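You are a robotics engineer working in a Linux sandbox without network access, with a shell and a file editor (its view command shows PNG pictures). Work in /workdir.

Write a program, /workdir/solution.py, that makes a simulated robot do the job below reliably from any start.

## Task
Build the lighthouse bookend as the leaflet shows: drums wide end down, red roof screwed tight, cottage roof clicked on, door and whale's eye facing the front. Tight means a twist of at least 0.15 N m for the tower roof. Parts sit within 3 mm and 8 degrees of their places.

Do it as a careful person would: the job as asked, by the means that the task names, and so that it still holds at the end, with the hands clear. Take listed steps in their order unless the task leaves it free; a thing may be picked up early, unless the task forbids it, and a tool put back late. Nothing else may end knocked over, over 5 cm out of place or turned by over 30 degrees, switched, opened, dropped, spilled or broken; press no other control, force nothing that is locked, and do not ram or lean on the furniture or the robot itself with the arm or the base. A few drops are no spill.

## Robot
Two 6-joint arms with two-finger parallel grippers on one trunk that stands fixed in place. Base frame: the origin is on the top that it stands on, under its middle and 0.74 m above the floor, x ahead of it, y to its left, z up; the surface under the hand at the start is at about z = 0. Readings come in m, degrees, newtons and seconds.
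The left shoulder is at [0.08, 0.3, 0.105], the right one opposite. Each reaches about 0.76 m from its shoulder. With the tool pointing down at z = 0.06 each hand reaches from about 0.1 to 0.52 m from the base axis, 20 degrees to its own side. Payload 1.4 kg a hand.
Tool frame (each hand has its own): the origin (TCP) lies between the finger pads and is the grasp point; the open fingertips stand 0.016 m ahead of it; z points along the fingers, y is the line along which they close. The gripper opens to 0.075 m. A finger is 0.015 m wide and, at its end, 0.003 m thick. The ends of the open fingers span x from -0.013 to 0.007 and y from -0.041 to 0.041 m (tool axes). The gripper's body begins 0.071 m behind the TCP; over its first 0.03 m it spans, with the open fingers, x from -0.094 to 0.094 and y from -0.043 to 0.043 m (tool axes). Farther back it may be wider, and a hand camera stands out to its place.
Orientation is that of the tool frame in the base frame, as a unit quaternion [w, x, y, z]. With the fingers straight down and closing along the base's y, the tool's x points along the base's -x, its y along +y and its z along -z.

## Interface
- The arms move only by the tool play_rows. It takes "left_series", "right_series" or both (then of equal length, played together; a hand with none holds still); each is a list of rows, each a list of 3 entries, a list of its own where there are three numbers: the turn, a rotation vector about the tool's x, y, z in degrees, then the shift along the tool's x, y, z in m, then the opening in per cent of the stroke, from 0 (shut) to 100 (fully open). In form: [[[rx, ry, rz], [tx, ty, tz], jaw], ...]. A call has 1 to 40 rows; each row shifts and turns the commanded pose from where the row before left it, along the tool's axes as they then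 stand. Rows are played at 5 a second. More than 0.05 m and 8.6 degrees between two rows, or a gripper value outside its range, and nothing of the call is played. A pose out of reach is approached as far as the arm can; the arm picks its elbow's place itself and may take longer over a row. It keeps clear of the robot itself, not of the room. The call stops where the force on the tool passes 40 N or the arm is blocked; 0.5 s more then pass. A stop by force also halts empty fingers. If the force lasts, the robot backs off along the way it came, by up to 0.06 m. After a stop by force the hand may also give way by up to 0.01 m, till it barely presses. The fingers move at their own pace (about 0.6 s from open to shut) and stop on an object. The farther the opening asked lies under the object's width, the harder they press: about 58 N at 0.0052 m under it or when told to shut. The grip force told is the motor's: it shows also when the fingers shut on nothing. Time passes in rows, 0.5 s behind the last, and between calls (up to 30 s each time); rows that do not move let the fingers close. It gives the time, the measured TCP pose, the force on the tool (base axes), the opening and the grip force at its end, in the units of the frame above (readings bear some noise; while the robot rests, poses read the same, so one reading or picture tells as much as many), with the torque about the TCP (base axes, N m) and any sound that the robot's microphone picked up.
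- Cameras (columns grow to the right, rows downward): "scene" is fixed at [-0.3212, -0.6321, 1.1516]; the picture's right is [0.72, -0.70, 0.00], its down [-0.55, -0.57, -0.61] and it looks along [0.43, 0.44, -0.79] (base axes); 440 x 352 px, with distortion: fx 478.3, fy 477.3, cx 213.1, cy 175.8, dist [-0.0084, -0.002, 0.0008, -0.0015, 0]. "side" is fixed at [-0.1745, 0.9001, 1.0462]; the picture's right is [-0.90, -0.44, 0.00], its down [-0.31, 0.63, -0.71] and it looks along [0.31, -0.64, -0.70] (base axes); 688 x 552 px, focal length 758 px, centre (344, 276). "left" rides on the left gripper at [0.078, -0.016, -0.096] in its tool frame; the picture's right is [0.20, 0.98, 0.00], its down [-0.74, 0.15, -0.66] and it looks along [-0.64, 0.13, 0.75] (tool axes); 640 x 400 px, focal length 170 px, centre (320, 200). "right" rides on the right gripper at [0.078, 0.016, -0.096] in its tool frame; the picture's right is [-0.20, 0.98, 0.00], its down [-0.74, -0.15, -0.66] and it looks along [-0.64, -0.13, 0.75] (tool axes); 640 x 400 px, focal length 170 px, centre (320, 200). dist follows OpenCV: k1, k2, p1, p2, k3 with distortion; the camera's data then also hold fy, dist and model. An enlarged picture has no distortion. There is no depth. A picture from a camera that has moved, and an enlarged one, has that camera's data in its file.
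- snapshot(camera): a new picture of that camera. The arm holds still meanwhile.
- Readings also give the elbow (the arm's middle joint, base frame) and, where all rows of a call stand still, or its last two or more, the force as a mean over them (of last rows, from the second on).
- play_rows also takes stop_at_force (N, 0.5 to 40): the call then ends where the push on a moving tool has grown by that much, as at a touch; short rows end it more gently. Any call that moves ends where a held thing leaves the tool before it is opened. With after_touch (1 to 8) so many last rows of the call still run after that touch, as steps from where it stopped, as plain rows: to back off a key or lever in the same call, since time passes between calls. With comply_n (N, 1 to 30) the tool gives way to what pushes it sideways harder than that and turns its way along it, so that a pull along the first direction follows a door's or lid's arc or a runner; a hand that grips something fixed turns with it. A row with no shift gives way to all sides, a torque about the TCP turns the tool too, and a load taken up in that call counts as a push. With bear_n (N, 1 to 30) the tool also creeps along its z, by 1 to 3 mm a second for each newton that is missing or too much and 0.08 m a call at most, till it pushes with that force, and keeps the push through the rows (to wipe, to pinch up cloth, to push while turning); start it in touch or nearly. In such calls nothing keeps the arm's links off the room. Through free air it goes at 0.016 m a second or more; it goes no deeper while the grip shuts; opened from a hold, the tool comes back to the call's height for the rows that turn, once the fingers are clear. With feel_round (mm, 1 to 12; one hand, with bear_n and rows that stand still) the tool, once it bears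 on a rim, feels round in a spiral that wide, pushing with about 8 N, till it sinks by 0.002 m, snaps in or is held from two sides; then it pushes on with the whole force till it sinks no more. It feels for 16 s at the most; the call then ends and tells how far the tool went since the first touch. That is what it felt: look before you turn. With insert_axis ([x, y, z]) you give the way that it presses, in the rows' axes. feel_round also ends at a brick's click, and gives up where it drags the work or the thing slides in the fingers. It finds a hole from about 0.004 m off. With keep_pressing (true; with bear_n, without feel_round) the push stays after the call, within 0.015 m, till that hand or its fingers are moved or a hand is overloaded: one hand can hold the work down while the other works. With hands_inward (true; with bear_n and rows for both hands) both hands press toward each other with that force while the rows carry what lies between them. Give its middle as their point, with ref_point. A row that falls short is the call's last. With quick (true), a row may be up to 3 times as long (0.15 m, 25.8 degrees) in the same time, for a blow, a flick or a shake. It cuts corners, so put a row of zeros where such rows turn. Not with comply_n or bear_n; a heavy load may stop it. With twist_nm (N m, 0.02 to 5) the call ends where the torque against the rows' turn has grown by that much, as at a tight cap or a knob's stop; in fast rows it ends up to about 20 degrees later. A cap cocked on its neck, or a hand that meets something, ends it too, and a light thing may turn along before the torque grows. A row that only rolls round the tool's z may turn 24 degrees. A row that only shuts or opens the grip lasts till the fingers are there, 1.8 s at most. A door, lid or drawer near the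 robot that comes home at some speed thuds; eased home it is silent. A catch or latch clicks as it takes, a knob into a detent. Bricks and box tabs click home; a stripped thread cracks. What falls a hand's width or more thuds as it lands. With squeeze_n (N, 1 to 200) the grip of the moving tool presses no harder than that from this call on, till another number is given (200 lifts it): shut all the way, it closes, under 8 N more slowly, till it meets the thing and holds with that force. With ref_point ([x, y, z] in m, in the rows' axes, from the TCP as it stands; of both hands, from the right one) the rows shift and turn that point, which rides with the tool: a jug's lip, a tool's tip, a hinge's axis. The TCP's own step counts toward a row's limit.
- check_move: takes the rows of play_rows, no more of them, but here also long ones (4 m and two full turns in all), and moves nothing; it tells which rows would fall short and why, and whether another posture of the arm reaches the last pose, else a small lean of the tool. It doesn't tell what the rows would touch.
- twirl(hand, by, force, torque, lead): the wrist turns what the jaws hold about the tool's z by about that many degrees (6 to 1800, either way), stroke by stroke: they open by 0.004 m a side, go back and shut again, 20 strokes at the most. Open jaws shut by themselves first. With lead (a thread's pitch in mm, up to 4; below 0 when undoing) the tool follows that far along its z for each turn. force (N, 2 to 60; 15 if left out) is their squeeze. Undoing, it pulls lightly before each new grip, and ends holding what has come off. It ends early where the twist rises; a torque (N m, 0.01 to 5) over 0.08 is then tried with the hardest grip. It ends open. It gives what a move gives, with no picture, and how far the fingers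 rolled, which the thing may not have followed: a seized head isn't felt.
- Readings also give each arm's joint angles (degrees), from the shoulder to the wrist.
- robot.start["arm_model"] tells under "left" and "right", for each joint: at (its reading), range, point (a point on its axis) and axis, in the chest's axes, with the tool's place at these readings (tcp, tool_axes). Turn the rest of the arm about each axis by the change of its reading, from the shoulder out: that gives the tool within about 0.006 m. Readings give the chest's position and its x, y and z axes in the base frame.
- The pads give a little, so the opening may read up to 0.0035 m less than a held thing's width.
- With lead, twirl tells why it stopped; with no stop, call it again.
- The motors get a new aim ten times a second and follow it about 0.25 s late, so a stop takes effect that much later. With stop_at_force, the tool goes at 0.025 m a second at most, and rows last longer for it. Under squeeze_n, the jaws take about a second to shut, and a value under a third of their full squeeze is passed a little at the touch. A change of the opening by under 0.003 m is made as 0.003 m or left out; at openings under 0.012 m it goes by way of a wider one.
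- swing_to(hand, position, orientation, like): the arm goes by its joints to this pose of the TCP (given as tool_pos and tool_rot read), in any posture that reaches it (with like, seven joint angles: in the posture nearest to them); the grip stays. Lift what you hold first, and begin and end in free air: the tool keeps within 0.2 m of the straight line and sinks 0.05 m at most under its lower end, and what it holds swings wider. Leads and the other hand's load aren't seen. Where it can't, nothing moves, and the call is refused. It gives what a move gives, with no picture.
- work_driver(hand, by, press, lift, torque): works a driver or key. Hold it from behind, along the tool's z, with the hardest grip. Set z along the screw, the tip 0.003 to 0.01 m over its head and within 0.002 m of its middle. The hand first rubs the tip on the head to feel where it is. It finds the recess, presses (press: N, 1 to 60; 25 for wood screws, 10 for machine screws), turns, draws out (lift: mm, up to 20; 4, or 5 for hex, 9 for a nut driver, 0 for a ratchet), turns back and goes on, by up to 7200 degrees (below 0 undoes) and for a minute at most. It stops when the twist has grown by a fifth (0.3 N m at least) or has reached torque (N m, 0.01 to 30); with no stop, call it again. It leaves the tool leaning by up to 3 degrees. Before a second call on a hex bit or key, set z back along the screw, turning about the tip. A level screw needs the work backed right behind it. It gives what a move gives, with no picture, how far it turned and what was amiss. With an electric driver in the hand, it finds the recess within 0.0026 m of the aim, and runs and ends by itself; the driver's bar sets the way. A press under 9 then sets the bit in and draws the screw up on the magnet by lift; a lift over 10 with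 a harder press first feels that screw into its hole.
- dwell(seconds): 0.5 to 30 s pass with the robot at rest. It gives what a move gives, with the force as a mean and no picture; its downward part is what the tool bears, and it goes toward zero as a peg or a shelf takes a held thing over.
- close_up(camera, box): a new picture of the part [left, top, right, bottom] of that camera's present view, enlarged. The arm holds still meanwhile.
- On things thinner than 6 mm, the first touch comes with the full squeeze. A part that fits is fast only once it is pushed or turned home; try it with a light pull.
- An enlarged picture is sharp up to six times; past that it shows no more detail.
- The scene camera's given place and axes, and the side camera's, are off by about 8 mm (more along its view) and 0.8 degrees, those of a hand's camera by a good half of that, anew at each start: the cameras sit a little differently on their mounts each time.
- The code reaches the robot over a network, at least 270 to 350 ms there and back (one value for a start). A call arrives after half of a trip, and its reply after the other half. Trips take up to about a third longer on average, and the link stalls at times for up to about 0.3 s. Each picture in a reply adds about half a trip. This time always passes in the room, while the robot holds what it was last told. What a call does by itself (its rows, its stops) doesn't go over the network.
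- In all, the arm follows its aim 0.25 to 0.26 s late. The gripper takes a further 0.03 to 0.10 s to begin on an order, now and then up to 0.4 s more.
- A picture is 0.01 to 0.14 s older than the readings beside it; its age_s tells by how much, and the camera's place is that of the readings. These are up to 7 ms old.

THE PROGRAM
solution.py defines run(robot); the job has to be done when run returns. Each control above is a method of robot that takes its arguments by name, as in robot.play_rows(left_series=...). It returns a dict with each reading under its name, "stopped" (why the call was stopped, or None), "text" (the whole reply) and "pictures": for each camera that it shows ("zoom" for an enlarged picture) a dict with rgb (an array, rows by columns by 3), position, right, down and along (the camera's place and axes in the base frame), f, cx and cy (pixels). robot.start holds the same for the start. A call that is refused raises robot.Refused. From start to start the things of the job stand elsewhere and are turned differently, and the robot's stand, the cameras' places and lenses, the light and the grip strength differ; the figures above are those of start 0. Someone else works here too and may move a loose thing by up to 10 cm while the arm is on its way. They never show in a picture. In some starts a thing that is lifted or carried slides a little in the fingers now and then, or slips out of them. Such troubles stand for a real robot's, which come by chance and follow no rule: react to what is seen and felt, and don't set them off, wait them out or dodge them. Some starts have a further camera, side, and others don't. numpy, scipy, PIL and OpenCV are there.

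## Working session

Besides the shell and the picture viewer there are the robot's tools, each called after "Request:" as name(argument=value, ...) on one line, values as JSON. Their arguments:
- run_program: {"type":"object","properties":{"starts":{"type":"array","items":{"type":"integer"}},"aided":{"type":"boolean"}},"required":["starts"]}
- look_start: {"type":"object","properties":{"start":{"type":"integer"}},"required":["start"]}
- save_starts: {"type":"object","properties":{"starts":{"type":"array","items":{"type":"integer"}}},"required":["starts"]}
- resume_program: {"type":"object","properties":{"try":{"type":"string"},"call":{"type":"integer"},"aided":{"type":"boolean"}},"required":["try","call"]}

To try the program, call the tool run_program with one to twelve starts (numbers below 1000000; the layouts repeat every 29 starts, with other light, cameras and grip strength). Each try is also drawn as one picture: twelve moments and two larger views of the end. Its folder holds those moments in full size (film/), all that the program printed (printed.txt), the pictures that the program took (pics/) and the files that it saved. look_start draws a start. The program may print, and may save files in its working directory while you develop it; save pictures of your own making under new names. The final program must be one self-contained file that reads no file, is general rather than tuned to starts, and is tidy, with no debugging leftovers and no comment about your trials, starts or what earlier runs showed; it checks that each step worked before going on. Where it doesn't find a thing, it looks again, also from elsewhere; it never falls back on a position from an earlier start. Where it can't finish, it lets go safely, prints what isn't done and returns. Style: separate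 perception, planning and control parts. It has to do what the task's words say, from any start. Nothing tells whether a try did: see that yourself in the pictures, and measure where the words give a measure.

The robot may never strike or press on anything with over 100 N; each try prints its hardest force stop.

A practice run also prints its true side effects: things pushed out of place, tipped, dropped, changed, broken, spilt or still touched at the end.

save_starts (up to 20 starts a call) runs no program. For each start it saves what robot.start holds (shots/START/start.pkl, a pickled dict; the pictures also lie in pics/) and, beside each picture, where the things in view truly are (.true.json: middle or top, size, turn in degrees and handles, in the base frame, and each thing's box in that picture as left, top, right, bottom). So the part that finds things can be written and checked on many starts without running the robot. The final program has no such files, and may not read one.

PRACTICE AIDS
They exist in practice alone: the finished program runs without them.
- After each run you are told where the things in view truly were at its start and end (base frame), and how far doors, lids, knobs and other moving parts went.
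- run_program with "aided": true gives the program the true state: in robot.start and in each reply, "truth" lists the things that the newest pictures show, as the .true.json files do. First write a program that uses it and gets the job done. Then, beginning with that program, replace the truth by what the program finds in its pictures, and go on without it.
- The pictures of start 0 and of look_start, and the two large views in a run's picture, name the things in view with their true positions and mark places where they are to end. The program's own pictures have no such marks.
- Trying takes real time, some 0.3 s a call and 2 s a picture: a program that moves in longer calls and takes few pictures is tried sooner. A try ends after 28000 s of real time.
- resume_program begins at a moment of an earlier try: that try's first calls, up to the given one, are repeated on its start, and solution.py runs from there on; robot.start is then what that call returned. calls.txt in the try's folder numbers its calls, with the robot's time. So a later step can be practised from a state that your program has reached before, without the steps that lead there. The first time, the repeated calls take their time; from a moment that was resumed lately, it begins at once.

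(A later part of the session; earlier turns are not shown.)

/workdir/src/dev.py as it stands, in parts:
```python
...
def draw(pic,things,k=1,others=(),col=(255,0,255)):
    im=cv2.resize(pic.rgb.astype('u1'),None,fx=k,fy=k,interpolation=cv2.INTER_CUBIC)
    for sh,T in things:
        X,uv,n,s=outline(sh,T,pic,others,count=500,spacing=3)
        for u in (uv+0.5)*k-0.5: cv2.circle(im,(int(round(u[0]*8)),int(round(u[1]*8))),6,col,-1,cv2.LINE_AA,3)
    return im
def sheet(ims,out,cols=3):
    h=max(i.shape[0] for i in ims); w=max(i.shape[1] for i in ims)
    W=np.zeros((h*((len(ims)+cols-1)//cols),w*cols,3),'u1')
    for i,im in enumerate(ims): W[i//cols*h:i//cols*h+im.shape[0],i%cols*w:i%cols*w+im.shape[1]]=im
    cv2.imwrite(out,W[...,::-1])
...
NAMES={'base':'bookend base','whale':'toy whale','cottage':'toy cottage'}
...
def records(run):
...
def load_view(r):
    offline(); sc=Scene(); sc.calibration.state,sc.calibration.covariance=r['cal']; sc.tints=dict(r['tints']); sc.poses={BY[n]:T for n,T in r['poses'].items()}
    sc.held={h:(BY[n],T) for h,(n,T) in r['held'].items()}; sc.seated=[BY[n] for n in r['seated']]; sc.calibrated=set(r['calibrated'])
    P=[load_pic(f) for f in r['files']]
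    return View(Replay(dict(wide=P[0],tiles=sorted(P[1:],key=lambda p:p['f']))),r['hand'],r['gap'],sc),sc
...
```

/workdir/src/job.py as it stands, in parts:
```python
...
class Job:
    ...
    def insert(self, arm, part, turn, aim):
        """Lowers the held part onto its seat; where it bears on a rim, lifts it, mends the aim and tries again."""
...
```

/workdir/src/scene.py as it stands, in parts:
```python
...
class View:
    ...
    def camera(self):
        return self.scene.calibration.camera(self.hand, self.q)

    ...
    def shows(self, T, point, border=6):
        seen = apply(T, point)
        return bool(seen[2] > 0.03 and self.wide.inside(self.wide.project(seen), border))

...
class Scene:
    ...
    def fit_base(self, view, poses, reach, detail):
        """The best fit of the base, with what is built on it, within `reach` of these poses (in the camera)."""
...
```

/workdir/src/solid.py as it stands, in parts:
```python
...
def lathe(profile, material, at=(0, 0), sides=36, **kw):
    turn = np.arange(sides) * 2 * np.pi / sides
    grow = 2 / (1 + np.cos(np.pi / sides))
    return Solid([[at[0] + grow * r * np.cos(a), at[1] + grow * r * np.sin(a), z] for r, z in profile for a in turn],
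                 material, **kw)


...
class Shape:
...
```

```bash
cd /workdir && cat src/kin.py src/solid.py src/shapes.py src/log.py src/dev.py src/resume.py; cat lg sm
```

```text
import numpy as np
from scipy.spatial.transform import Rotation

UP = np.array([0.0, 0.0, 1.0])

def unit(v):
    v = np.asarray(v, float)
    return v / np.linalg.norm(v, axis=-1, keepdims=True)

def rot(vec):
    return Rotation.from_rotvec(vec).as_matrix()

def rotvec(R):
    return Rotation.from_matrix(R).as_rotvec()

def rot_z(a):
    c, s = np.cos(a), np.sin(a)
    return np.array([[c, -s, 0], [s, c, 0], [0, 0, 1.0]])

def rot_y(a):
    c, s = np.cos(a), np.sin(a)
    return np.array([[c, 0, s], [0, 1.0, 0], [-s, 0, c]])

def rot_x(a):
    c, s = np.cos(a), np.sin(a)
    return np.array([[1.0, 0, 0], [0, c, -s], [0, s, c]])

def pose(R=None, p=(0, 0, 0)):
    T = np.eye(4)
    if R is not None:
        T[:3, :3] = R
    T[:3, 3] = p
    return T

def inv(T):
    return pose(T[:3, :3].T, -T[:3, :3].T @ T[:3, 3])

def apply(T, X):
    return np.asarray(X) @ T[:3, :3].T + T[:3, 3]

def from_quat(q):
    return Rotation.from_quat([q[1], q[2], q[3], q[0]]).as_matrix()

def to_quat(R):
    x, y, z, w = Rotation.from_matrix(R).as_quat()
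    return [float(w), float(x), float(y), float(z)]

def tool_rot(heading, lean):
    """Fingers down, leaning by `lean` towards `heading`, the camera on the far side from it."""
    return rot_z(heading) @ rot_y(np.pi - lean)

# canonical joints: yaw (ccw), shoulder, elbow, pitch, wrist yaw, roll  (rad)
L1, L2, L3, L4, OFF = 0.264, np.hypot(0.245, 0.06), 0.074, 0.1663, 0.044
A2 = np.arctan2(0.06, 0.245)
ROOT = {'left': np.array([0.06, 0.3, 0.105]), 'right': np.array([0.06, -0.3, 0.105])}
TOOL0 = rot_y(np.pi / 2)

def to_canon(hand, j):
    s = -1 if hand == 'left' else 1
    return np.radians([s * j[0], j[1], j[3] - 90, j[4], -s * (j[5] - 90), s * j[6]])

def from_canon(hand, q):
    s = -1 if hand == 'left' else 1
    d = np.degrees(q)
    return [s * d[0], d[1], 0.0, d[2] + 90, d[3], 90 - s * d[4], s * d[5]]

LO = np.radians([-148, -88, -88, -88, -88, -118])
HI = np.radians([148, 118, 85, 88, 88, 118])

def chain(hand, q):
    R = rot_z(q[0]); p1 = ROOT[hand] + R @ [0.02, 0, 0]
    R = R @ rot_y(q[1]); p2 = p1 + R @ [0, 0, L1]
    R = R @ rot_y(q[2]); p3 = p2 + R @ [0.245, 0, 0.06]
    R = R @ rot_y(q[3]); p4 = p3 + R @ [L3, 0, 0]
    R = R @ rot_z(q[4]) @ rot_x(q[5])
    return [p1, p2, p3, p4], pose(R @ TOOL0, p4 + R @ [L4, 0, -OFF])

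def fk(hand, q):
    return chain(hand, q)[1]

def ik(hand, T):
    R = T[:3, :3] @ TOOL0.T
    w = T[:3, 3] - R @ [L4, 0, -OFF] - ROOT[hand]
    q0 = np.arctan2(w[1], w[0])
    M = rot_z(-q0) @ R
    q4 = np.arcsin(np.clip(M[1, 0], -1, 1))
    pitch = np.arctan2(-M[2, 0], M[0, 0])
    q5 = np.arctan2(-M[1, 2], M[1, 1])
    r = np.hypot(w[0], w[1]) - 0.02 - L3 * np.cos(pitch)
    z = w[2] + L3 * np.sin(pitch)
    c = (r * r + z * z - L1 * L1 - L2 * L2) / (2 * L1 * L2)
    if abs(c) > 1:
        return None
    bend = np.arccos(c)
    q1 = np.arctan2(r, z) - np.arctan2(L2 * np.sin(bend), L1 + L2 * np.cos(bend))
    q2 = bend - (np.pi / 2 - A2)
    return np.array([q0, q1, q2, pitch - q1 - q2, q4, q5])

def margin(q):
    return -1.0 if q is None else float(np.min(np.minimum(q - LO, HI - q)))

def camera_mount(hand):
    side = 1 if hand == 'left' else -1
    axes = [[0.2028 * side, -0.7385, -0.643], [0.9792, 0.153 * side, 0.1331 * side], [0, -0.6566, 0.7542]]
    return pose(Rotation.from_matrix(axes).as_matrix(), [0.078, -0.016 * side, -0.0957])

def twist(T):
    return np.concatenate([rotvec(T[:3, :3]), T[:3, 3]])

def nudge(T, d):
    return T @ pose(rot(d[:3]), d[3:6])
from kin import *
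import cv2
from copy import copy
from functools import lru_cache
from scipy.spatial import ConvexHull

MATERIALS = ['any', 'table', 'tray', 'wood', 'sea', 'red', 'white', 'grey', 'black', 'yellow', 'teal', 'navy', 'green',
             'plain']
MAT = {name: i for i, name in enumerate(MATERIALS)}


class Solid:
    """A convex body: its bounding planes and the edges between them."""

    def __init__(self, points, material, decal=None, edges=True):
        points = np.asarray(points, float)
        hull = ConvexHull(points)
        self.material = MAT[material]
        self.points = points[hull.vertices]
        self.centre = (self.points.min(0) + self.points.max(0)) / 2
        self.radius = np.linalg.norm(self.points - self.centre, axis=1).max()
        faces = hull.equations
        self.planes = faces[np.unique(np.round(faces, 5) + 0.0, axis=0, return_index=True)[1]]
        rows = []
        for i, (corners, beside) in enumerate(zip(hull.simplices, hull.neighbors)):
            for k, j in enumerate(beside):
                flatness = faces[i, :3] @ faces[j, :3]
                if j < i or flatness > 0.99999 or not edges:
                    continue
                first, second = faces[i, :3], faces[j, :3]
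                if decal is not None:
                    if max(first @ decal, second @ decal) < 0.99:
                        continue
                    first = second = np.asarray(decal, float)
                a, b = np.delete(corners, k)
                rows.append([*points[a], *points[b], *first, *second, flatness < 0.85])
        self.edges = np.array(rows).reshape(-1, 13)

    def shifted(self, by):
        moved = copy(self)
        moved.points, moved.centre = self.points + by, self.centre + by
        moved.planes = np.column_stack([self.planes[:, :3], self.planes[:, 3] - self.planes[:, :3] @ by])
        moved.edges = self.edges + np.concatenate([by, by, np.zeros(7)])
        return moved

    def hit(self, eye, rays):
        """Distance along each ray at which it enters the body (inf for a miss), and the face met."""
        depth, face = np.full(len(rays), np.inf), np.zeros((len(rays), 3))
        to = self.centre - eye
        near = np.flatnonzero(to @ to - (rays @ to) ** 2 < self.radius ** 2)
        if len(near):
            slope = rays[near] @ self.planes[:, :3].T
            slope[np.abs(slope) < 1e-12] = 1e-12
            t = -(self.planes[:, :3] @ eye + self.planes[:, 3]) / slope
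            entries = np.where(slope < 0, t, -np.inf)
            enter, leave = entries.max(1), np.where(slope > 0, t, np.inf).min(1)
            met = (enter < leave) & (enter > 0)
            depth[near[met]] = enter[met]
            face[near[met]] = self.planes[entries.argmax(1)[met], :3]
        return depth, face


def box(x, y, z, material, **kw):
    return Solid([[a, b, c] for a in x for b in y for c in z], material, **kw)


def lathe(profile, material, at=(0, 0), sides=36, **kw):
    turn = np.arange(sides) * 2 * np.pi / sides
    grow = 2 / (1 + np.cos(np.pi / sides))
    return Solid([[at[0] + grow * r * np.cos(a), at[1] + grow * r * np.sin(a), z] for r, z in profile for a in turn],
                 material, **kw)


def slab(outline, axis, span, material, **kw):
    """A flat outline drawn out along one axis."""
    return Solid([np.insert(np.array(p, float), axis, s) for p in outline for s in span], material, **kw)


class Shape:
    def __init__(self, solids):
        self.solids = solids
        self.edges = np.vstack([s.edges for s in solids])
        self.owner = np.concatenate([np.full(len(s.edges), i) for i, s in enumerate(solids)])
        self.points = np.vstack([s.points for s in solids])

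    def cast(self, T, rays, skip=None):
        """Depth, material and face normal met by the camera's rays; T is the shape's pose in the camera."""
        eye, local = inv(T)[:3, 3], rays @ T[:3, :3]
        depth, material, face = np.full(len(rays), np.inf), np.zeros(len(rays), int), np.zeros((len(rays), 3))
        for i, solid in enumerate(self.solids):
            d, n = solid.hit(eye, local)
            if skip is not None:
                d[skip == i] = np.inf
            nearer = d < depth
            depth[nearer], material[nearer], face[nearer] = d[nearer], solid.material, n[nearer]
        return depth, material, face


def cast_all(things, rays):
    depth, material = np.full(len(rays), np.inf), np.zeros(len(rays), int)
    for shape, T in things:
        d, m, _ = shape.cast(T, rays)
        material[d < depth] = m[d < depth]
        depth = np.minimum(depth, d)
    return depth, material
from solid import *

MM = 0.001
FRONT = np.array([0.0, -1.0, 0.0])

# The base's own frame: x along it with the upright at -x, the front at -y, the origin under its middle.
DECK, ROD_TOP = 0.024, 0.166
ROD, SLOT, PEGS = np.array([-0.022, 0.018]), np.array([0.040, -0.038]), np.array([0.066, 0.026])
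TRAY_FLOOR = 0.006


def base_shape(rod=True):
    arc = [(side * (30 + 30 * np.cos(a)), 100.4 + 30 * np.sin(a)) for side in (-1, 1) for a in np.linspace(0, np.pi / 2, 7)]
    return Shape([
        box((-0.0965, 0.112), (-0.06, 0.06), (0.0064, DECK), 'sea'),
        box((-0.1116, 0.1116), (-0.0596, 0.0596), (0.0018, 0.0064), 'plain'),
        slab(np.array(arc + [(-60, 6.4), (60, 6.4)]) * MM, 0, (-0.112, -0.0965), 'wood'),
        *[lathe([(0.004, DECK), (0.004, ROD_TOP - 0.003), (0.002, ROD_TOP - 0.0005)], 'plain', ROD, 20)] * rod,
        box(SLOT[0] + [-0.0122, 0.0122], SLOT[1] + [-0.0062, 0.0062], (DECK, DECK + 5e-5), 'plain', decal=UP),
        *[lathe([(0.003, DECK), (0.003, DECK + 0.0113)], 'wood', PEGS + [dx, 0], 20) for dx in (-0.012, 0.012)]])


def ring_shape(material, foot, top, height, bevel=0.0006):
    profile = [(foot - bevel, 0), (foot, bevel), (top, height - bevel), (top - bevel, height)]
    return Shape([lathe(profile, material, sides=40),
                  lathe([(0.0043, height), (0.0043, height + 5e-5)], 'plain', sides=20, decal=UP)])


def tower_roof_shape():
    return Shape([lathe([(0.0165, 0), (0.0166, 0.0104)], 'red', sides=40),
                  lathe([(0.0166, 0.0104), (0.0021, 0.0255)], 'red', sides=40),
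                  lathe([(0.0033, 0.0255), (0.0033, 0.0275), (0.002, 0.0307), (0.0005, 0.0316)], 'plain', sides=16)])


def cottage_shape():
    wall = (-0.01605, -0.016)
    return Shape([box((-0.022, 0.022), (-0.016, 0.016), (0, 0.0258), 'white'),
                  lathe([(0.003, 0.0258), (0.003, 0.0323)], 'wood', sides=20),
                  box((-0.005, 0.005), wall, (0.0004, 0.0188), 'green', decal=FRONT),
                  *[box((side * 0.009, side * 0.0171), wall, (0.0107, 0.0198), 'navy', decal=FRONT) for side in (-1, 1)]])


def cottage_roof_shape():
    return Shape([box((-0.025, 0.025), (-0.0191, 0.0191), (0, 0.0085), 'teal'),
                  slab([(-0.0191, 0.0085), (0.0191, 0.0085), (0, 0.0218)], 0, (-0.025, 0.025), 'teal')])


def whale_shape():
    """Origin under the middle of the tenon, tail towards +x, painted side towards -y."""
    body = [(-27.4, 12), (-28.1, 16.9), (-27.4, 22.8), (-24.8, 28.1), (-19.2, 33.1), (-12.8, 35.9), (-5.9, 36.5), (1, 35.8),
            (6.9, 32.9), (11.1, 29.5), (15.6, 22.3), (16.5, 12)]
    stem = [(12.6, 12), (19.8, 12), (26.9, 30.4), (21.6, 30.4), (15.6, 22.3)]
    fluke = [(21.6, 30.4), (26.9, 30.4), (32.9, 37.8), (15.7, 37.8)]
    belly = [(-27.4, 12), (-27.4, 14.5), (-20, 16.6), (-10, 17.2), (0, 15.8), (8.4, 12)]
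    eye = [(-16.3 + 2.45 * np.cos(a), 25.9 + 2.45 * np.sin(a)) for a in np.arange(14) * np.pi / 7]
    pieces = [np.array(piece) * MM for piece in (body, stem, fluke)]
    return Shape([*[slab(piece, 1, (-0.00605, 0.00605), 'wood') for piece in pieces],
                  *[slab(piece, 1, (-0.00609, -0.00605), 'navy', edges=False) for piece in pieces],
                  slab(np.array(belly) * MM, 1, (-0.00613, -0.00605), 'plain', edges=False),
                  slab(np.array(eye) * MM, 1, (-0.00613, -0.00605), 'plain', decal=FRONT),
                  box((-0.012, 0.012), (-0.006, 0.006), (0, 0.012), 'wood', edges=False)])


@lru_cache(maxsize=None)
def finger_shape(gap_mm):
    """Both fingers in the tool frame. A section is z, x from, x to, the inner face's offset and the thickness."""
    sections = np.array([(16, -0.4, 5.7, 0.4, 2.4), (14.8, -5.8, 6.4, 0, 3.0), (-11.7, -29.1, 6.4, 0.8, 6.7),
                         (-50, -73.4, 6.2, 4.7, 18.8), (-64, -90, 6.2, 5.5, 20)])
    solids = []
    for side in (-1, 1):
        corners = [[(x, side * (gap_mm / 2 + inner + t), z) for x in (x0, x1) for t in (0, thick)]
                   for z, x0, x1, inner, thick in sections]
        solids += [Solid(np.vstack(corners[a:b]) * MM, 'black', edges=a < 3) for a, b in ((0, 3), (2, 4), (3, 5))]
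    return Shape(solids)


class Part:
    """A piece of the kit. Its frame has z up and its origin under its middle.

    seat: its origin on the finished base; turns: how many ways round it fits (0 for any);
    widths: across and along it, where it may be pinched; tips: the height of the fingertips on it.
    """

    def __init__(self, name, shape, colours, seat, turns, widths, tips):
        self.name, self.shape, self.colours = name, shape, [MAT[c] for c in colours]
        self.seat, self.turns, self.widths, self.tips = pose(None, seat), turns, widths, tips
        self.height = shape.points[:, 2].max()
        self.radius = np.hypot(*shape.points[:, :2].T).max()
        self.middle = np.array([0, 0, self.height / 2])

    def width(self, heading):
        """The width between the fingers of a hand with this heading, or 0 where it can't be pinched so."""
        quarters = heading / (np.pi / 2)
        if not self.turns:
            return self.widths[0]
        return self.widths[round(quarters) % 2] if abs(quarters - round(quarters)) < 0.1 else 0.0

    def symmetry(self, steps):
        """The turns that leave it as it is, in so many steps to the circle."""
        return range(0, steps, steps // self.turns if self.turns else 1)


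def tower_parts():
    parts, level = [], DECK
    for name, colour, foot, top, height, bevel in [
            ('rock disc', 'grey', 28, 27, 14, 0.9), ('large red drum', 'red', 25, 22.75, 24, 0.6),
            ('large white drum', 'white', 22.75, 20.5, 24, 0.6), ('small red drum', 'red', 20.5, 18.75, 20, 0.6),
            ('small white drum', 'white', 18.75, 17, 20, 0.6), ('gallery disc', 'black', 23, 23, 11, 0.6),
            ('lantern drum', 'yellow', 13, 13, 20, 0.6)]:
        shape = ring_shape(colour, foot * MM, top * MM, height * MM, bevel * MM)
        parts.append(Part(name, shape, [colour], [*ROD, level], 0, [(foot + top) * MM], max(2.5, height / 2 - 4) * MM))
        level += height * MM
    return parts, Part('tower roof', tower_roof_shape(), ['red'], [*ROD, level], 0, [0.033], 0.002)


BASE = Part('base', base_shape(), ['sea'], [0, 0, 0], 1, None, None)
WHALE = Part('whale', whale_shape(), ['wood', 'navy'], [*SLOT, DECK - 0.012], 1, [0.012, 0.0], 0.018)
WHALE_IN_STAND = Shape([*WHALE.shape.solids, box((-0.03, 0.03), (-0.018, 0.018), (-0.002, 0.012), 'wood')])
COTTAGE = Part('cottage', cottage_shape(), ['white'], [*PEGS, DECK], 1, [0.032, 0.044], 0.009)
COTTAGE_ROOF = Part('cottage roof', cottage_roof_shape(), ['teal'], [*PEGS, DECK + 0.026], 2, [0.038, 0.050], 0.002)
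RINGS, TOWER_ROOF = tower_parts()
PARTS = [WHALE, COTTAGE, COTTAGE_ROOF, *RINGS, TOWER_ROOF]


@lru_cache(maxsize=None)
def built_shape(seated, rod=True):
    """The base with these parts on it."""
    return Shape(base_shape(rod).solids + [solid.shifted(part.seat[:3, 3]) for part in seated for solid in part.shape.solids])
import numpy as np, cv2, time, pickle
np.set_printoptions(precision=2,suppress=True,linewidth=220)
class L: last=0; robot=None; n=0; t=0.0; truth={}; calls=0; text=''; pics=0
def log(*a):
    with open('log.txt','a') as f: print('%4d %6.1f'%(L.calls,L.t),*[('%.2f'%x if isinstance(x,float) else x) for x in a],file=f)
def mm(T):
    from kin import twist
    d=twist(T); return '[%s deg | %s mm]'%(' '.join('%.1f'%v for v in np.degrees(d[:3])),' '.join('%.1f'%v for v in d[3:]*1e3))
def keep(name,pic,things,others=()):
    from dev import draw
    L.n+=1; cv2.imwrite('d%03d_%s.jpg'%(L.n,name.replace(' ','_')),draw(pic,things,1,others)[...,::-1],[1,88])
class Spy:
    def __init__(s,robot): s.r=robot; s.start=robot.start; s.Refused=robot.Refused; L.truth={x['name']:x for x in robot.start.get('truth',[])}
    def __getattr__(s,n):
        def f(**k):
            r=getattr(s.r,n)(**k); L.calls+=1; L.pics+=n in('snapshot','close_up'); L.t=r.get('t',L.t); L.text=r.get('text','')
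            for x in r.get('truth',[]) or []: L.truth[x['name']]=x
            if r.get('heard'): log('  HEARD',r['heard'])
            return r
        return f

def record(view,gap):
    sc=view.scene
    with open('views.pkl','ab') as f: pickle.dump(dict(pic=L.pics-1,call=L.calls,hand=view.hand,gap=gap,cal=(sc.calibration.state,sc.calibration.covariance),tints=sc.tints,poses={p.name:T for p,T in sc.poses.items()},held={h:(p.name,T) for h,(p,T) in sc.held.items()},seated=[p.name for p in sc.seated],calibrated=sc.calibrated,truth=L.truth,**({'votes':sc.ground.votes.astype('f4')} if not sc.held and L.calls-L.last>25 and not setattr(L,'last',L.calls) else {})),f)
def tru(name):
    t=L.truth.get({'base':'bookend base','whale':'toy whale','cottage':'toy cottage'}.get(name,name))
    return '' if not t else 'true %s %s'%(t['centre'],t.get('yaw'))

def extra(r):
    return {k:v for k,v in r.items() if not k.startswith(('left_','right_','chest')) and k not in('t','text','pictures','truth') and v is not None and 'joints allow' not in k and 'stop' not in k}
from plan import *
import pickle,glob,json,time
np.set_printoptions(precision=2,suppress=True,linewidth=200)
DM=np.array([57.3,57.3,57.3,1e3,1e3,1e3])
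def draw(pic,things,k=1,others=(),col=(255,0,255)):
    im=cv2.resize(pic.rgb.astype('u1'),None,fx=k,fy=k,interpolation=cv2.INTER_CUBIC)
    for sh,T in things:
        X,uv,n,s=outline(sh,T,pic,others,count=500,spacing=3)
        for u in (uv+0.5)*k-0.5: cv2.circle(im,(int(round(u[0]*8)),int(round(u[1]*8))),6,col,-1,cv2.LINE_AA,3)
    return im
def sheet(ims,out,cols=3):
    h=max(i.shape[0] for i in ims); w=max(i.shape[1] for i in ims)
    W=np.zeros((h*((len(ims)+cols-1)//cols),w*cols,3),'u1')
    for i,im in enumerate(ims): W[i//cols*h:i//cols*h+im.shape[0],i%cols*w:i%cols*w+im.shape[1]]=im
    cv2.imwrite(out,W[...,::-1])
def unpack(p):
    p=dict(p); p['rgb']=cv2.imdecode(p['rgb'],1); return p
def truth_of(s):
    return {x['name']:x for x in json.load(open(glob.glob(f'/workdir/shots/{s%29}/pics/*scene.true.json')[0]))['things']}
SURVEYS=[29,32,34,37,40,44,47,48,50,52,56]
def survey(s):
    log=pickle.load(open(f'/workdir/runs/011_start{s}/survey.pkl','rb'))
    for L in log: L['wide']=unpack(L['wide']); L['tiles']=[unpack(t) for t in L['tiles']]
    return log
NAMES={'base':'bookend base','whale':'toy whale','cottage':'toy cottage'}
def true_pose(TR,part):
    t=TR[NAMES.get(part.name,part.name)]
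    T=upright(*t['centre'][:2],t['foot_top_z'][0],np.radians(t['yaw']))
    return T@pose(None,[-.0024,0,0]) if part is WHALE else T
class Replay:
    """offline stand-in for the robot's cameras"""
    n=0
    def __init__(s,L): s.L=L
    def snapshot(s,camera): return {'pictures':{camera:s.L['wide']}}
    def close_up(s,camera,box):
        Replay.n+=1; w=s.L['wide']; k=min(640/(box[2]-box[0]),max([3.0]+[t['f']/w['f'] for t in s.L['tiles']])); W,H=int((box[2]-box[0])*k),int((box[3]-box[1])*k); f=w['f']*k; cx=(w['cx']-box[0])*k; cy=(w['cy']-box[1])*k
        out=np.zeros((H,W,3),'u1')
        for t in [w]+s.L['tiles']:
            a=f/t['f']; M=np.array([[a,0,cx-.5-a*(t['cx']-.5)],[0,a,cy-.5-a*(t['cy']-.5)]])
            g=1 if t is w else np.mean(w['rgb'][max(0,int(w['cy']-t['cy']*w['f']/t['f'])):,max(0,int(w['cx']-t['cx']*w['f']/t['f'])):][:int(400*w['f']/t['f']),:int(640*w['f']/t['f'])])/t['rgb'].mean()
            cv2.warpAffine(np.clip(t['rgb']*g,0,255).astype('u1'),M,(W,H),out,cv2.INTER_LINEAR,cv2.BORDER_TRANSPARENT)
        return {'pictures':{'zoom':dict(rgb=out,f=f,cx=cx,cy=cy)}}

def true_scene(s):
    TR=truth_of(s); sc=Scene(); sc.poses={p:true_pose(TR,p) for p in [BASE]+PARTS}; sc.calibrated=set(HANDS)
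    v=sc.ground.votes; v[0]=1
    for n,t in TR.items():
        if 'tray' in n or 'leaflet' in n:
            T=upright(*t['centre'][:2],0,np.radians(t.get('yaw',0))); L=apply(inv(T),at_height(GROUND,0.0)); d=np.maximum(np.abs(L[...,0])-t['size'][0]/2,np.abs(L[...,1])-t['size'][1]/2)
            v[:,d<0]=np.array([0,0,1.])[:,None]
            if 'tray' in n: v[:,d<-.008]=np.array([0,1.,0])[:,None]
    return sc

import scene as _scene, log as _log, os
BY={p.name:p for p in [BASE]+PARTS}
def offline():
    _scene.record=lambda *a:None; _scene.log=lambda *a:None; _scene.keep=lambda *a:None
def records(run):
    run=glob.glob(f'/workdir/runs/{run}*')[0]; out=[]
    files=[f for f in sorted(glob.glob(run+'/pics/*.png'),key=lambda f:int(os.path.basename(f).split('_')[0])) if not os.path.basename(f).startswith('000')]
    with open(run+'/views.pkl','rb') as f:
        while True:
            try: out.append(pickle.load(f))
            except EOFError: break
    for a,b in zip(out,out[1:]+[dict(pic=len(files))]): a['files']=files[a['pic']:b['pic']]
    return out
def load_pic(f):
    d=json.load(open(f[:-3]+'json')); d['rgb']=cv2.imread(f)[...,::-1]; return d
def load_view(r):
    offline(); sc=Scene(); sc.calibration.state,sc.calibration.covariance=r['cal']; sc.tints=dict(r['tints']); sc.poses={BY[n]:T for n,T in r['poses'].items()}
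    sc.held={h:(BY[n],T) for h,(n,T) in r['held'].items()}; sc.seated=[BY[n] for n in r['seated']]; sc.calibrated=set(r['calibrated'])
    P=[load_pic(f) for f in r['files']]
    return View(Replay(dict(wide=P[0],tiles=sorted(P[1:],key=lambda p:p['f']))),r['hand'],r['gap'],sc),sc
def at_call(run,call):
    return load_view([r for r in records(run) if r['call']<=call][-1])
from job import *
import dev
def resume(robot,run,call):
    r=[r for r in dev.records(run) if r['call']>call][0]; job=Job(robot); sc=job.scene; BY=dev.BY
    sc.calibration.state,sc.calibration.covariance=r['cal']; sc.tints=dict(r['tints']); sc.poses={BY[n]:T for n,T in r['poses'].items()}
    sc.held={h:(BY[n],T) for h,(n,T) in r['held'].items()}; sc.seated=[BY[n] for n in r['seated']]; sc.calibrated=set(r['calibrated']); sc.set_base(sc.poses[BASE])
    V=[x['votes'] for x in dev.records(run) if 'votes' in x and x['call']<=call+30]
    if V: sc.ground.votes=V[-1].astype(float)
    for h,a in job.arms.items():
        a.trust=0
        if h in sc.held: a.jaw=0.0
    return job
#!/bin/bash
# lg RUN [from to]
f=$(ls -d /workdir/runs/$1*)/log.txt
awk -v a=${2:-0} -v b=${3:-99999} '$1>=a && $1<=b' $f | sed -e 's/true [^t]*true/T/' -e 's/{"[a-z]* joints allow[^]]*]/{/' -e 's/  */ /g' | cut -c1-${W:-200}
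#!/bin/bash
# sm RUN : short summary of every start of a run
for d in /workdir/runs/$1*; do f=$d/log.txt; echo "== $(basename $d) picks $(grep -c PICK $f) aims $(grep -c ' aim ' $f) strokes $(grep -c stroke $f) end $(tail -1 $f | cut -c1-11)"; grep -E "SETBACK|LOST|HUNT|base put anew \[|still pushing|   stop|HEARD [^s]" $f | grep -v "stop.*torque" | cut -c1-${W:-130} | head -${N:-8}; done
```

```bash
cd /workdir && W=170 ./lg 026_start3 | grep -n -A200 "PICK rock" | head -70; python - <<'E'
import json,glob
for s in (3,0,11,26):
    T={x['name']:x for x in json.load(open(glob.glob(f'/workdir/shots/{s}/pics/*scene.true.json')[0]))['things']}
    print(s,[(n,t['centre'],t.get('yaw')) for n,t in T.items() if n in('rock disc','bookend base','gallery disc') or 'tray' in n])
E
```

```text
148: 441 583.4 PICK rock disc left -15 2 2.66
149- 449 595.4 look rock disc 0.86 True [-0.3 0.6 -0.0 deg | -7.4 3.4 -1.4 mm] true [0.156, 0.269, 0.007] 75.0
150- 449 595.4 SETBACK the rock disc cannot be reached
151- 455 601.2 HUNT rock disc [0.13 0.27 0. ]
152- 459 609.1 survey left True 0.94 [ 2.95 0.43 0.16 5.25 -0.96 -1.08]
153: 461 609.1 PICK rock disc left -25 3 6.42
154- 469 622.4 look rock disc 0.91 True [-0.4 0.4 0.0 deg | -13.8 -4.4 -0.9 mm] true [0.156, 0.269, 0.007] 75.0
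155- 469 622.4 SETBACK the rock disc cannot be reached
156- 472 628.6 HUNT rock disc [0.13 0.27 0. ]
157- 476 633.8 survey left True 0.93 [ 2.95 0.51 0.06 5.26 -0.98 -1.07]
158: 478 633.8 PICK rock disc left -30 2 8.17
159- 486 647.2 look rock disc 0.89 True [-1.0 -0.0 0.0 deg | -14.7 -4.2 -0.3 mm] true [0.156, 0.269, 0.007] 75.0
160- 486 647.2 SETBACK the rock disc cannot be reached
161- 489 653.6 HUNT rock disc [0.13 0.27 0. ]
162- 493 659.0 survey left True 0.95 [ 2.93 0.59 -0.03 5.26 -1.01 -1.07]
163: 495 659.0 PICK rock disc left -20 3 10.24
164- 503 673.0 look rock disc 0.88 True [-0.5 0.6 -0.0 deg | -13.3 -3.9 -0.4 mm] true [0.156, 0.269, 0.007] 75.0
165- 503 673.0 SETBACK the rock disc cannot be reached
166- 506 679.8 HUNT rock disc [0.13 0.27 0. ]
167- 510 684.6 survey left True 0.94 [ 2.91 0.63 -0.08 5.26 -1.03 -1.08]
168: 512 684.6 PICK rock disc left -5 2 11.60
169- 520 698.4 look rock disc 0.87 True [-0.4 0.4 0.0 deg | -10.7 -3.2 -0.9 mm] true [0.156, 0.269, 0.007] 75.0
170- 520 698.4 SETBACK the rock disc cannot be reached
171- 523 705.7 HUNT rock disc [0.13 0.27 0. ]
172- 527 710.0 survey left True 0.92 [ 2.9 0.65 -0.09 5.25 -1.04 -1.08]
173: 528 710.0 PICK rock disc left -30 2 13.64
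174- 536 724.0 look rock disc 0.88 True [-1.1 -0.0 -0.0 deg | -12.0 -2.9 0.1 mm] true [0.156, 0.269, 0.007] 75.0
175- 536 724.0 SETBACK the rock disc cannot be reached
176- 542 731.0 HUNT rock disc [0.13 0.27 0. ]
177- 546 739.9 survey left True 0.92 [ 2.88 0.7 -0.15 5.25 -1.05 -1.08]
178: 548 739.9 PICK rock disc left -30 3 14.65
179- 556 754.9 look rock disc 0.88 True [-0.9 -0.3 0.0 deg | -12.8 -4.1 0.1 mm] true [0.156, 0.269, 0.007] 75.0
180- 556 754.9 SETBACK the rock disc cannot be reached
181- 559 762.6 HUNT rock disc [0.13 0.27 0. ]
182- 563 767.7 survey left True 0.96 [ 2.87 0.74 -0.19 5.25 -1.07 -1.09]
183: 565 767.7 PICK rock disc left -10 2 16.75
184- 573 782.5 look rock disc 0.85 True [-0.4 0.7 0.0 deg | -11.5 -3.1 -0.1 mm] true [0.156, 0.269, 0.007] 75.0
185- 573 782.5 SETBACK the rock disc cannot be reached
186- 576 790.7 HUNT rock disc [0.13 0.27 0. ]
187- 580 795.7 survey left True 0.95 [ 2.86 0.76 -0.21 5.24 -1.08 -1.08]
188: 582 795.7 PICK rock disc left -20 3 18.35
189- 590 811.4 look rock disc 0.82 True [-0.5 0.6 -0.0 deg | -11.8 -4.0 -0.0 mm] true [0.156, 0.269, 0.007] 75.0
190- 590 811.4 SETBACK the rock disc cannot be reached
191- 593 820.0 HUNT rock disc [0.13 0.27 0. ]
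192- 597 824.9 survey left True 0.91 [ 2.85 0.79 -0.23 5.23 -1.1 -1.09]
193: 599 824.9 PICK rock disc left -35 2 19.62
194- 607 840.7 look rock disc 0.89 True [-0.5 -0.1 0.0 deg | -13.6 -2.1 -1.1 mm] true [0.156, 0.269, 0.007] 75.0
195- 607 840.7 SETBACK the rock disc cannot be reached
3 [('bookend base', [0.392, 0.256, 0.083], -80.0), ('rock disc', [0.156, 0.269, 0.007], 75.0), ('gallery disc', [0.236, 0.741, 0.006], 145.0), ('tower tray', [0.355, 0.53, 0.006], -90.0), ('island tray', [0.275, -0.074, 0.01], -79.0)]
0 [('bookend base', [0.381, -0.058, 0.083], 99.0), ('rock disc', [0.166, 0.26, 0.007], 73.0), ('gallery disc', [0.371, 0.453, 0.006], 93.0), ('tower tray', [0.355, 0.23, 0.006], -90.0), ('island tray', [0.324, -0.359, 0.01], -101.0)]
11 [('bookend base', [0.248, 0.124, 0.083], -161.0), ('rock disc', [0.172, 0.305, 0.007], -40.0), ('gallery disc', [0.104, 0.502, 0.006], -6.0), ('island tray', [0.307, -0.141, 0.01], -93.0), ('tower tray', [0.281, 0.459, 0.006], -94.0)]
26 [('bookend base', [0.327, 0.25, 0.083], -95.0), ('rock disc', [0.184, 0.292, 0.007], 19.0), ('gallery disc', [0.044, 0.581, 0.006], 135.0), ('tower tray', [0.355, 0.53, 0.006], -90.0), ('island tray', [0.265, -0.058, 0.01], -94.0)]awk: warning: command line argument `/workdir/runs/026_start3' is a directory: skipped
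```

View /workdir/shots/3/pics/000_scene.png

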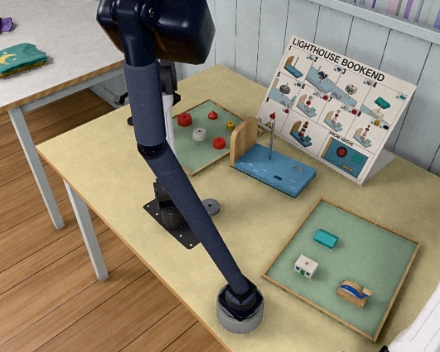

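```bash
cd /workdir && cat > /tmp/a.py <<'E'
import sys; sys.path.insert(0,'src')
from dev import *
for run in sys.argv[1:]:
    R=records(run)
    r=[x for x in R if len(x['poses'])>8][-1] if 0 else R[min(14,len(R)-1)]
    print(run,'call',r['call'],np.degrees(r['cal'][0][:6]),np.degrees(r['cal'][0][12:18]))
    for n,T in r['poses'].items():
        t=r['truth'].get(NAMES.get(n,n))
        if t: print('  %-18s'%n,T[:2,3].round(3),t['centre'][:2],((T[:2,3]-t['centre'][:2])*1e3).round(0))
    r=R[-1]; t=r['truth']['bookend base']; print(' end base',((r['poses']['base'][:2,3]-t['centre'][:2])*1e3).round(0))
E
python /tmp/a.py 026_start3 026_start32 026_start40 026_start1
```

```text
026_start3 call 115 [ 2.43  0.01  0.94  5.11 -0.96 -1.94] [ 0.56 -0.27 -0.61 -1.33  0.28  1.06]
  base               [0.37 0.27] [0.392, 0.256] [-18.  13.]
  cottage roof       [ 0.29 -0.  ] [0.293, -0.009] [-7.  7.]
  rock disc          [0.14 0.27] [0.156, 0.269] [-21.  -0.]
  large red drum     [0.32 0.63] [0.355, 0.615] [-34.  15.]
  large white drum   [0.31 0.53] [0.339, 0.52] [-30.  13.]
  small red drum     [0.33 0.46] [0.355, 0.445] [-27.  13.]
  tower roof         [0.41 0.59] [0.445, 0.573] [-33.  18.]
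  cottage            [ 0.18 -0.02] [0.185, -0.03] [-1.  7.]
  small white drum   [0.23 0.63] [0.265, 0.615] [-35.  12.]
  gallery disc       [0.2  0.75] [0.236, 0.741] [-40.   6.]
  lantern drum       [0.42 0.5 ] [0.445, 0.487] [-28.  17.]
 end base [-17.  12.]
026_start32 call 115 [ 2.35  0.02  0.91  5.21 -0.87 -1.54] [ 0.85 -0.48 -0.35 -1.34  0.36  1.36]
  base               [0.38 0.27] [0.392, 0.256] [-17.  13.]
  cottage roof       [ 0.29 -0.  ] [0.293, -0.009] [-7.  8.]
  rock disc          [0.14 0.27] [0.156, 0.269] [-21.   1.]
  large white drum   [0.31 0.53] [0.339, 0.52] [-29.  13.]
  small red drum     [0.33 0.46] [0.355, 0.445] [-27.  16.]
  tower roof         [0.41 0.6 ] [0.445, 0.573] [-31.  23.]
  cottage            [ 0.18 -0.02] [0.185, -0.03] [-2.  6.]
  large red drum     [0.32 0.63] [0.355, 0.615] [-33.  15.]
  small white drum   [0.23 0.63] [0.265, 0.615] [-34.  11.]
  gallery disc       [0.2  0.75] [0.236, 0.741] [-39.   8.]
  lantern drum       [0.42 0.51] [0.445, 0.487] [-27.  18.]
 end base [-17.  13.]
026_start40 call 95 [ 0.15 -0.37  0.16  1.09  0.41 -0.85] [-0.73 -0.04  0.21  1.75  0.26  1.43]
  base               [0.24 0.12] [0.248, 0.124] [-4.  1.]
  cottage            [ 0.23 -0.08] [0.231, -0.076] [-3. -6.]
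  cottage roof       [ 0.36 -0.11] [0.359, -0.104] [-2. -7.]
  small red drum     [0.28 0.38] [0.275, 0.375] [ 0. -0.]
  lantern drum       [0.37 0.41] [0.368, 0.41] [ 1. -1.]
  rock disc          [0.17 0.3 ] [0.172, 0.305] [-4. -2.]
  gallery disc       [0.1 0.5] [0.104, 0.502] [-3. -4.]
  tower roof         [0.37 0.5 ] [0.374, 0.496] [-1.  1.]
  large red drum     [0.29 0.55] [0.288, 0.544] [-2.  6.]
  large white drum   [0.28 0.46] [0.281, 0.459] [-2.  5.]
  small white drum   [0.22 0.57] [0.218, 0.566] [-2.  7.]
 end base [-2.  1.]
026_start1 call 74 [ 1.21 -0.16  0.01  0.54 -0.03 -1.62] [ 0.8  -0.07 -0.5  -0.42  1.39 -0.27]
  base               [ 0.2  -0.07] [0.202, -0.072] [3. 2.]
  cottage            [ 0.22 -0.36] [0.211, -0.341] [  9. -18.]
  rock disc          [ 0.48 -0.07] [0.479, -0.075] [0. 3.]
  large red drum     [0.35 0.33] [0.348, 0.325] [2. 0.]
  large white drum   [0.34 0.24] [0.334, 0.241] [3. 0.]
  small red drum     [0.32 0.16] [0.319, 0.157] [ 5. -0.]
  small white drum   [0.26 0.34] [0.259, 0.34] [2. 0.]
  gallery disc       [0.25 0.26] [0.245, 0.256] [3. 0.]
  lantern drum       [0.42 0.18] [0.415, 0.183] [4. 1.]
  tower roof         [0.43 0.28] [0.424, 0.284] [3. 1.]
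  cottage roof       [ 0.36 -0.32] [0.355, -0.327] [8. 3.]
 end base [5. 1.]
```

```bash
cd /workdir && ls runs | tail -20; cat runs/026_start32/log.txt | cut -c1-160 | grep -A40 -m1 "PICK rock"
```

```text
020_start0
021_start0
022_start0
023_start12
024_start0
024_start11
024_start27
024_start3
025_start0
026_start1
026_start2
026_start3
026_start32
026_start40
026_start58
027_start0
027_start1
027_start32
028_start0
028_start32
 441  583.4 PICK rock disc left -15 2 2.66
 449  595.4   look rock disc 0.86 True [-0.3 0.6 -0.0 deg | -7.4 3.4 -1.4 mm] true [0.156, 0.269, 0.007] 75.0
 449  595.4 SETBACK the rock disc cannot be reached
 455  601.2 HUNT rock disc [0.13 0.27 0.  ]
 459  609.1 survey left True 0.94 [ 2.95  0.43  0.16  5.25 -0.96 -1.08]
 461  609.1 PICK rock disc left -25 3 6.42
 469  622.4   look rock disc 0.91 True [-0.4 0.4 0.0 deg | -13.8 -4.4 -0.9 mm] true [0.156, 0.269, 0.007] 75.0
 469  622.4 SETBACK the rock disc cannot be reached
 472  628.6 HUNT rock disc [0.13 0.27 0.  ]
 476  633.8 survey left True 0.93 [ 2.95  0.51  0.06  5.26 -0.98 -1.07]
 478  633.8 PICK rock disc left -30 2 8.17
 486  647.2   look rock disc 0.89 True [-1.0 -0.0 0.0 deg | -14.7 -4.2 -0.3 mm] true [0.156, 0.269, 0.007] 75.0
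 486  647.2 SETBACK the rock disc cannot be reached
 489  653.6 HUNT rock disc [0.13 0.27 0.  ]
 493  659.0 survey left True 0.95 [ 2.93  0.59 -0.03  5.26 -1.01 -1.07]
 495  659.0 PICK rock disc left -20 3 10.24
 503  673.0   look rock disc 0.88 True [-0.5 0.6 -0.0 deg | -13.3 -3.9 -0.4 mm] true [0.156, 0.269, 0.007] 75.0
 503  673.0 SETBACK the rock disc cannot be reached
 506  679.8 HUNT rock disc [0.13 0.27 0.  ]
 510  684.6 survey left True 0.94 [ 2.91  0.63 -0.08  5.26 -1.03 -1.08]
 512  684.6 PICK rock disc left -5 2 11.60
 520  698.4   look rock disc 0.87 True [-0.4 0.4 0.0 deg | -10.7 -3.2 -0.9 mm] true [0.156, 0.269, 0.007] 75.0
 520  698.4 SETBACK the rock disc cannot be reached
 523  705.7 HUNT rock disc [0.13 0.27 0.  ]
 527  710.0 survey left True 0.92 [ 2.9   0.65 -0.09  5.25 -1.04 -1.08]
 528  710.0 PICK rock disc left -30 2 13.64
 536  724.0   look rock disc 0.88 True [-1.1 -0.0 -0.0 deg | -12.0 -2.9 0.1 mm] true [0.156, 0.269, 0.007] 75.0
 536  724.0 SETBACK the rock disc cannot be reached
 542  731.0 HUNT rock disc [0.13 0.27 0.  ]
 546  739.9 survey left True 0.92 [ 2.88  0.7  -0.15  5.25 -1.05 -1.08]
 548  739.9 PICK rock disc left -30 3 14.65
 556  754.9   look rock disc 0.88 True [-0.9 -0.3 0.0 deg | -12.8 -4.1 0.1 mm] true [0.156, 0.269, 0.007] 75.0
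 556  754.9 SETBACK the rock disc cannot be reached
 559  762.6 HUNT rock disc [0.13 0.27 0.  ]
 563  767.7 survey left True 0.96 [ 2.87  0.74 -0.19  5.25 -1.07 -1.09]
 565  767.7 PICK rock disc left -10 2 16.75
 573  782.5   look rock disc 0.85 True [-0.4 0.7 0.0 deg | -11.5 -3.1 -0.1 mm] true [0.156, 0.269, 0.007] 75.0
 573  782.5 SETBACK the rock disc cannot be reached
 576  790.7 HUNT rock disc [0.13 0.27 0.  ]
 580  795.7 survey left True 0.95 [ 2.86  0.76 -0.21  5.24 -1.08 -1.08]
 582  795.7 PICK rock disc left -20 3 18.35
```

```bash
cd /workdir && cat > /tmp/a.py <<'E'
import sys; sys.path.insert(0,'src')
from dev import *
R=records('026_start32')
ims=[]
for c in (445,456,466):
    r=[x for x in R if x['call']<=c+3][-1]
    v,sc=load_view(r)
    root=Shape([lathe([(0.04,0),(0.04,0.06)],'black',ROOT['left'][:2]),box((0.01,0.11),(0.25,0.35),(0,0.003),'black')])
    ims.append(draw(v.wide,[(root,inv(v.camera))]+[(p.shape,inv(v.camera)@T) for p,T in sc.poses.items()],1))
    print(r['call'],v.camera[:3,3],sc.poses.get(RINGS[0],np.eye(4))[:3,3])
ims.append(cv2.resize(cv2.imread('shots/3/pics/000_scene.png')[150:270,110:302,::-1],(640,400),interpolation=cv2.INTER_CUBIC))
sheet(ims,'/tmp/m.png',2)
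E
python /tmp/a.py; python - <<'E'
import pickle
for s in (3,0,11):
    d=pickle.load(open(f'/workdir/shots/{s}/start.pkl','rb'))
    print(s,d.get('chest position'),d.get('chest axes'),d['arm_model']['left'] if s==3 else '')
E
```

```text
448 [0.1  0.23 0.19] [0.14 0.27 0.  ]
458 [0.04 0.25 0.24] [0. 0. 0.]
468 [0.14 0.24 0.2 ] [0.14 0.28 0.  ]
3 [0.0, -0.0, 0.1051] [[1.0, 0.0, 0.0], [0.0, 1.0, 0.0], [0.0, 0.0, 1.0]] {'at': [-61.99, 21.66, 0.0, 84.99, 73.36, 90.22, -61.92], 'range': [[-148.0, 173.0], [-88.0, 118.0], [0.0, 0.0], [2.0, 175.0], [-88.0, 88.0], [2.0, 178.0], [-118.0, 118.0]], 'point': [[0.06, 0.3, -0.0409], [0.0694, 0.3176, 0.0], [0.0694, 0.3176, 0.0], [0.1152, 0.4037, 0.2454], [0.2335, 0.6261, 0.2327], [0.252, 0.6609, 0.1587], [0.2334, 0.6261, 0.1234]], 'axis': [[0.0, 0.0, -1.0], [-0.8828, 0.4697, 0.0], [0.0, 0.0, 0.0], [-0.8828, 0.4697, 0.0], [-0.8828, 0.4697, 0.0], [0.4697, 0.8828, -0.0002], [0.0034, -0.0016, 1.0]], 'slides': [False, False, False, False, False, False, False], 'tcp': [0.1889, 0.6263, -0.0075], 'tool_axes': [[-1.0, -0.0011, 0.0034], [-0.0011, 1.0, 0.0016], [-0.0034, 0.0016, -1.0]]}
0 [0.0, 0.0002, 0.1049] [[1.0, 0.0, 0.0], [0.0, 1.0, 0.0], [0.0, 0.0, 1.0]] 
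11 [0.0002, -0.0002, 0.105] [[1.0, 0.0, 0.0], [0.0, 1.0, 0.0], [0.0, 0.0, 1.0]] 
```

View /tmp/m.png

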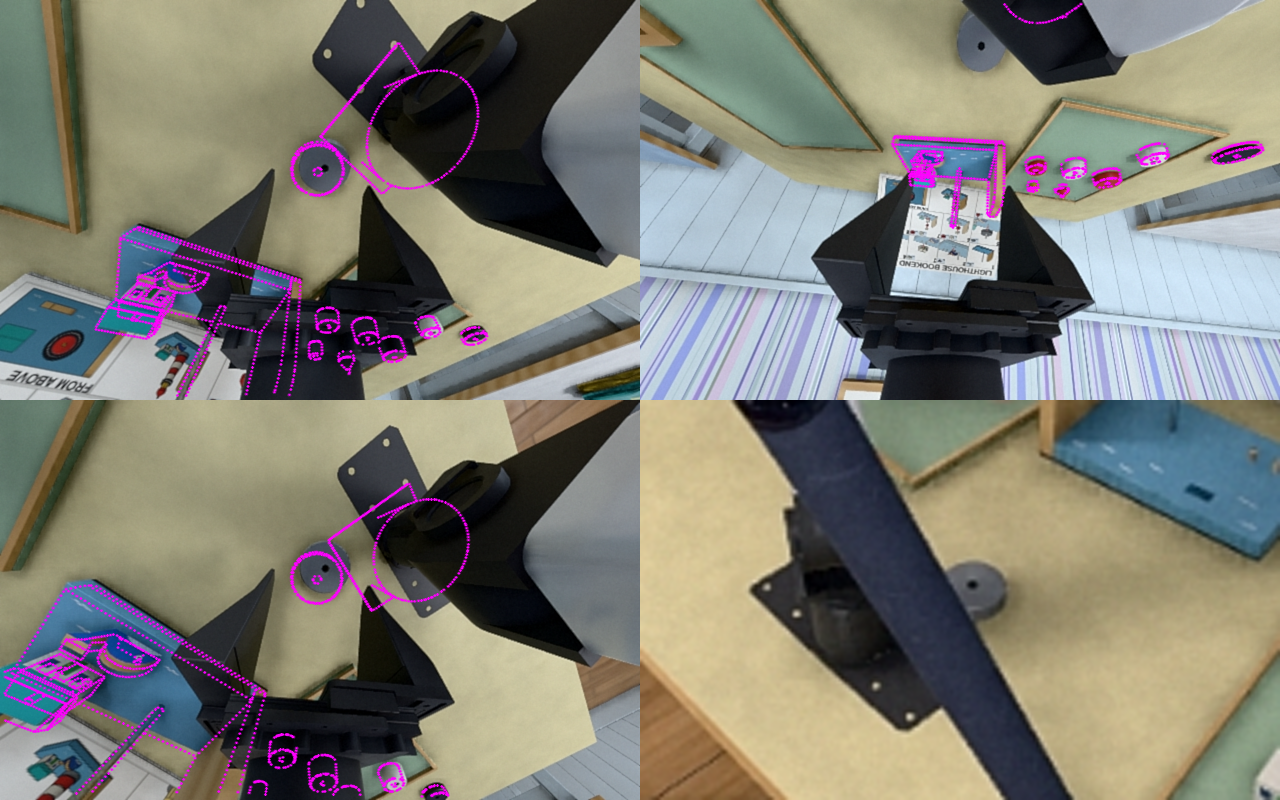

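```bash
cd /workdir && cat > mk_cal.py <<'E'
"""mk_cal.py RUN.. : base fits of recorded views -> /tmp/cal_RUN.pkl"""
import sys; sys.path.insert(0,'src')
from dev import *
for run in sys.argv[1:]:
    R=records(run); out=[]; last=None
    for k,r in enumerate(R):
        nxt=R[min(k+1,len(R)-1)]
        r=dict(r); 
        if k<12: r['cal']=R[min(14,len(R)-1)]['cal']; r['poses']={'base':R[min(14,len(R)-1)]['poses']['base']}
        v,sc=load_view(r)
        if last is not None and last[0]==v.hand and np.abs(last[1]-v.q).max()<0.12: continue
        if not v.shows(inv(v.camera)@sc.poses[BASE],DECK*UP): continue
        fit=sc.fit_base(v,[inv(v.camera)@sc.poses[BASE]],0.008,[])
        if fit.quality>0.75:
            last=(v.hand,v.q); t=nxt['truth']['bookend base']
            out.append(dict(call=r['call'],hand=v.hand,q=v.q,T=fit.T,info=fit.information,true=(t['centre'][0],t['centre'][1],np.radians(t['yaw'])),held=bool(sc.held)))
    pickle.dump((out,R[-1]['cal']),open(f'/tmp/cal_{run}.pkl','wb')); print(run,len(out),flush=True)
E
(python mk_cal.py 026_start32 026_start40 024_start27 026_start2 &  python mk_cal.py 026_start1 024_start0 026_start3; wait)
```

```text
026_start1 46
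026_start32 59
026_start40 50
024_start0 100
024_start27 49
026_start2 86
026_start3 40
```

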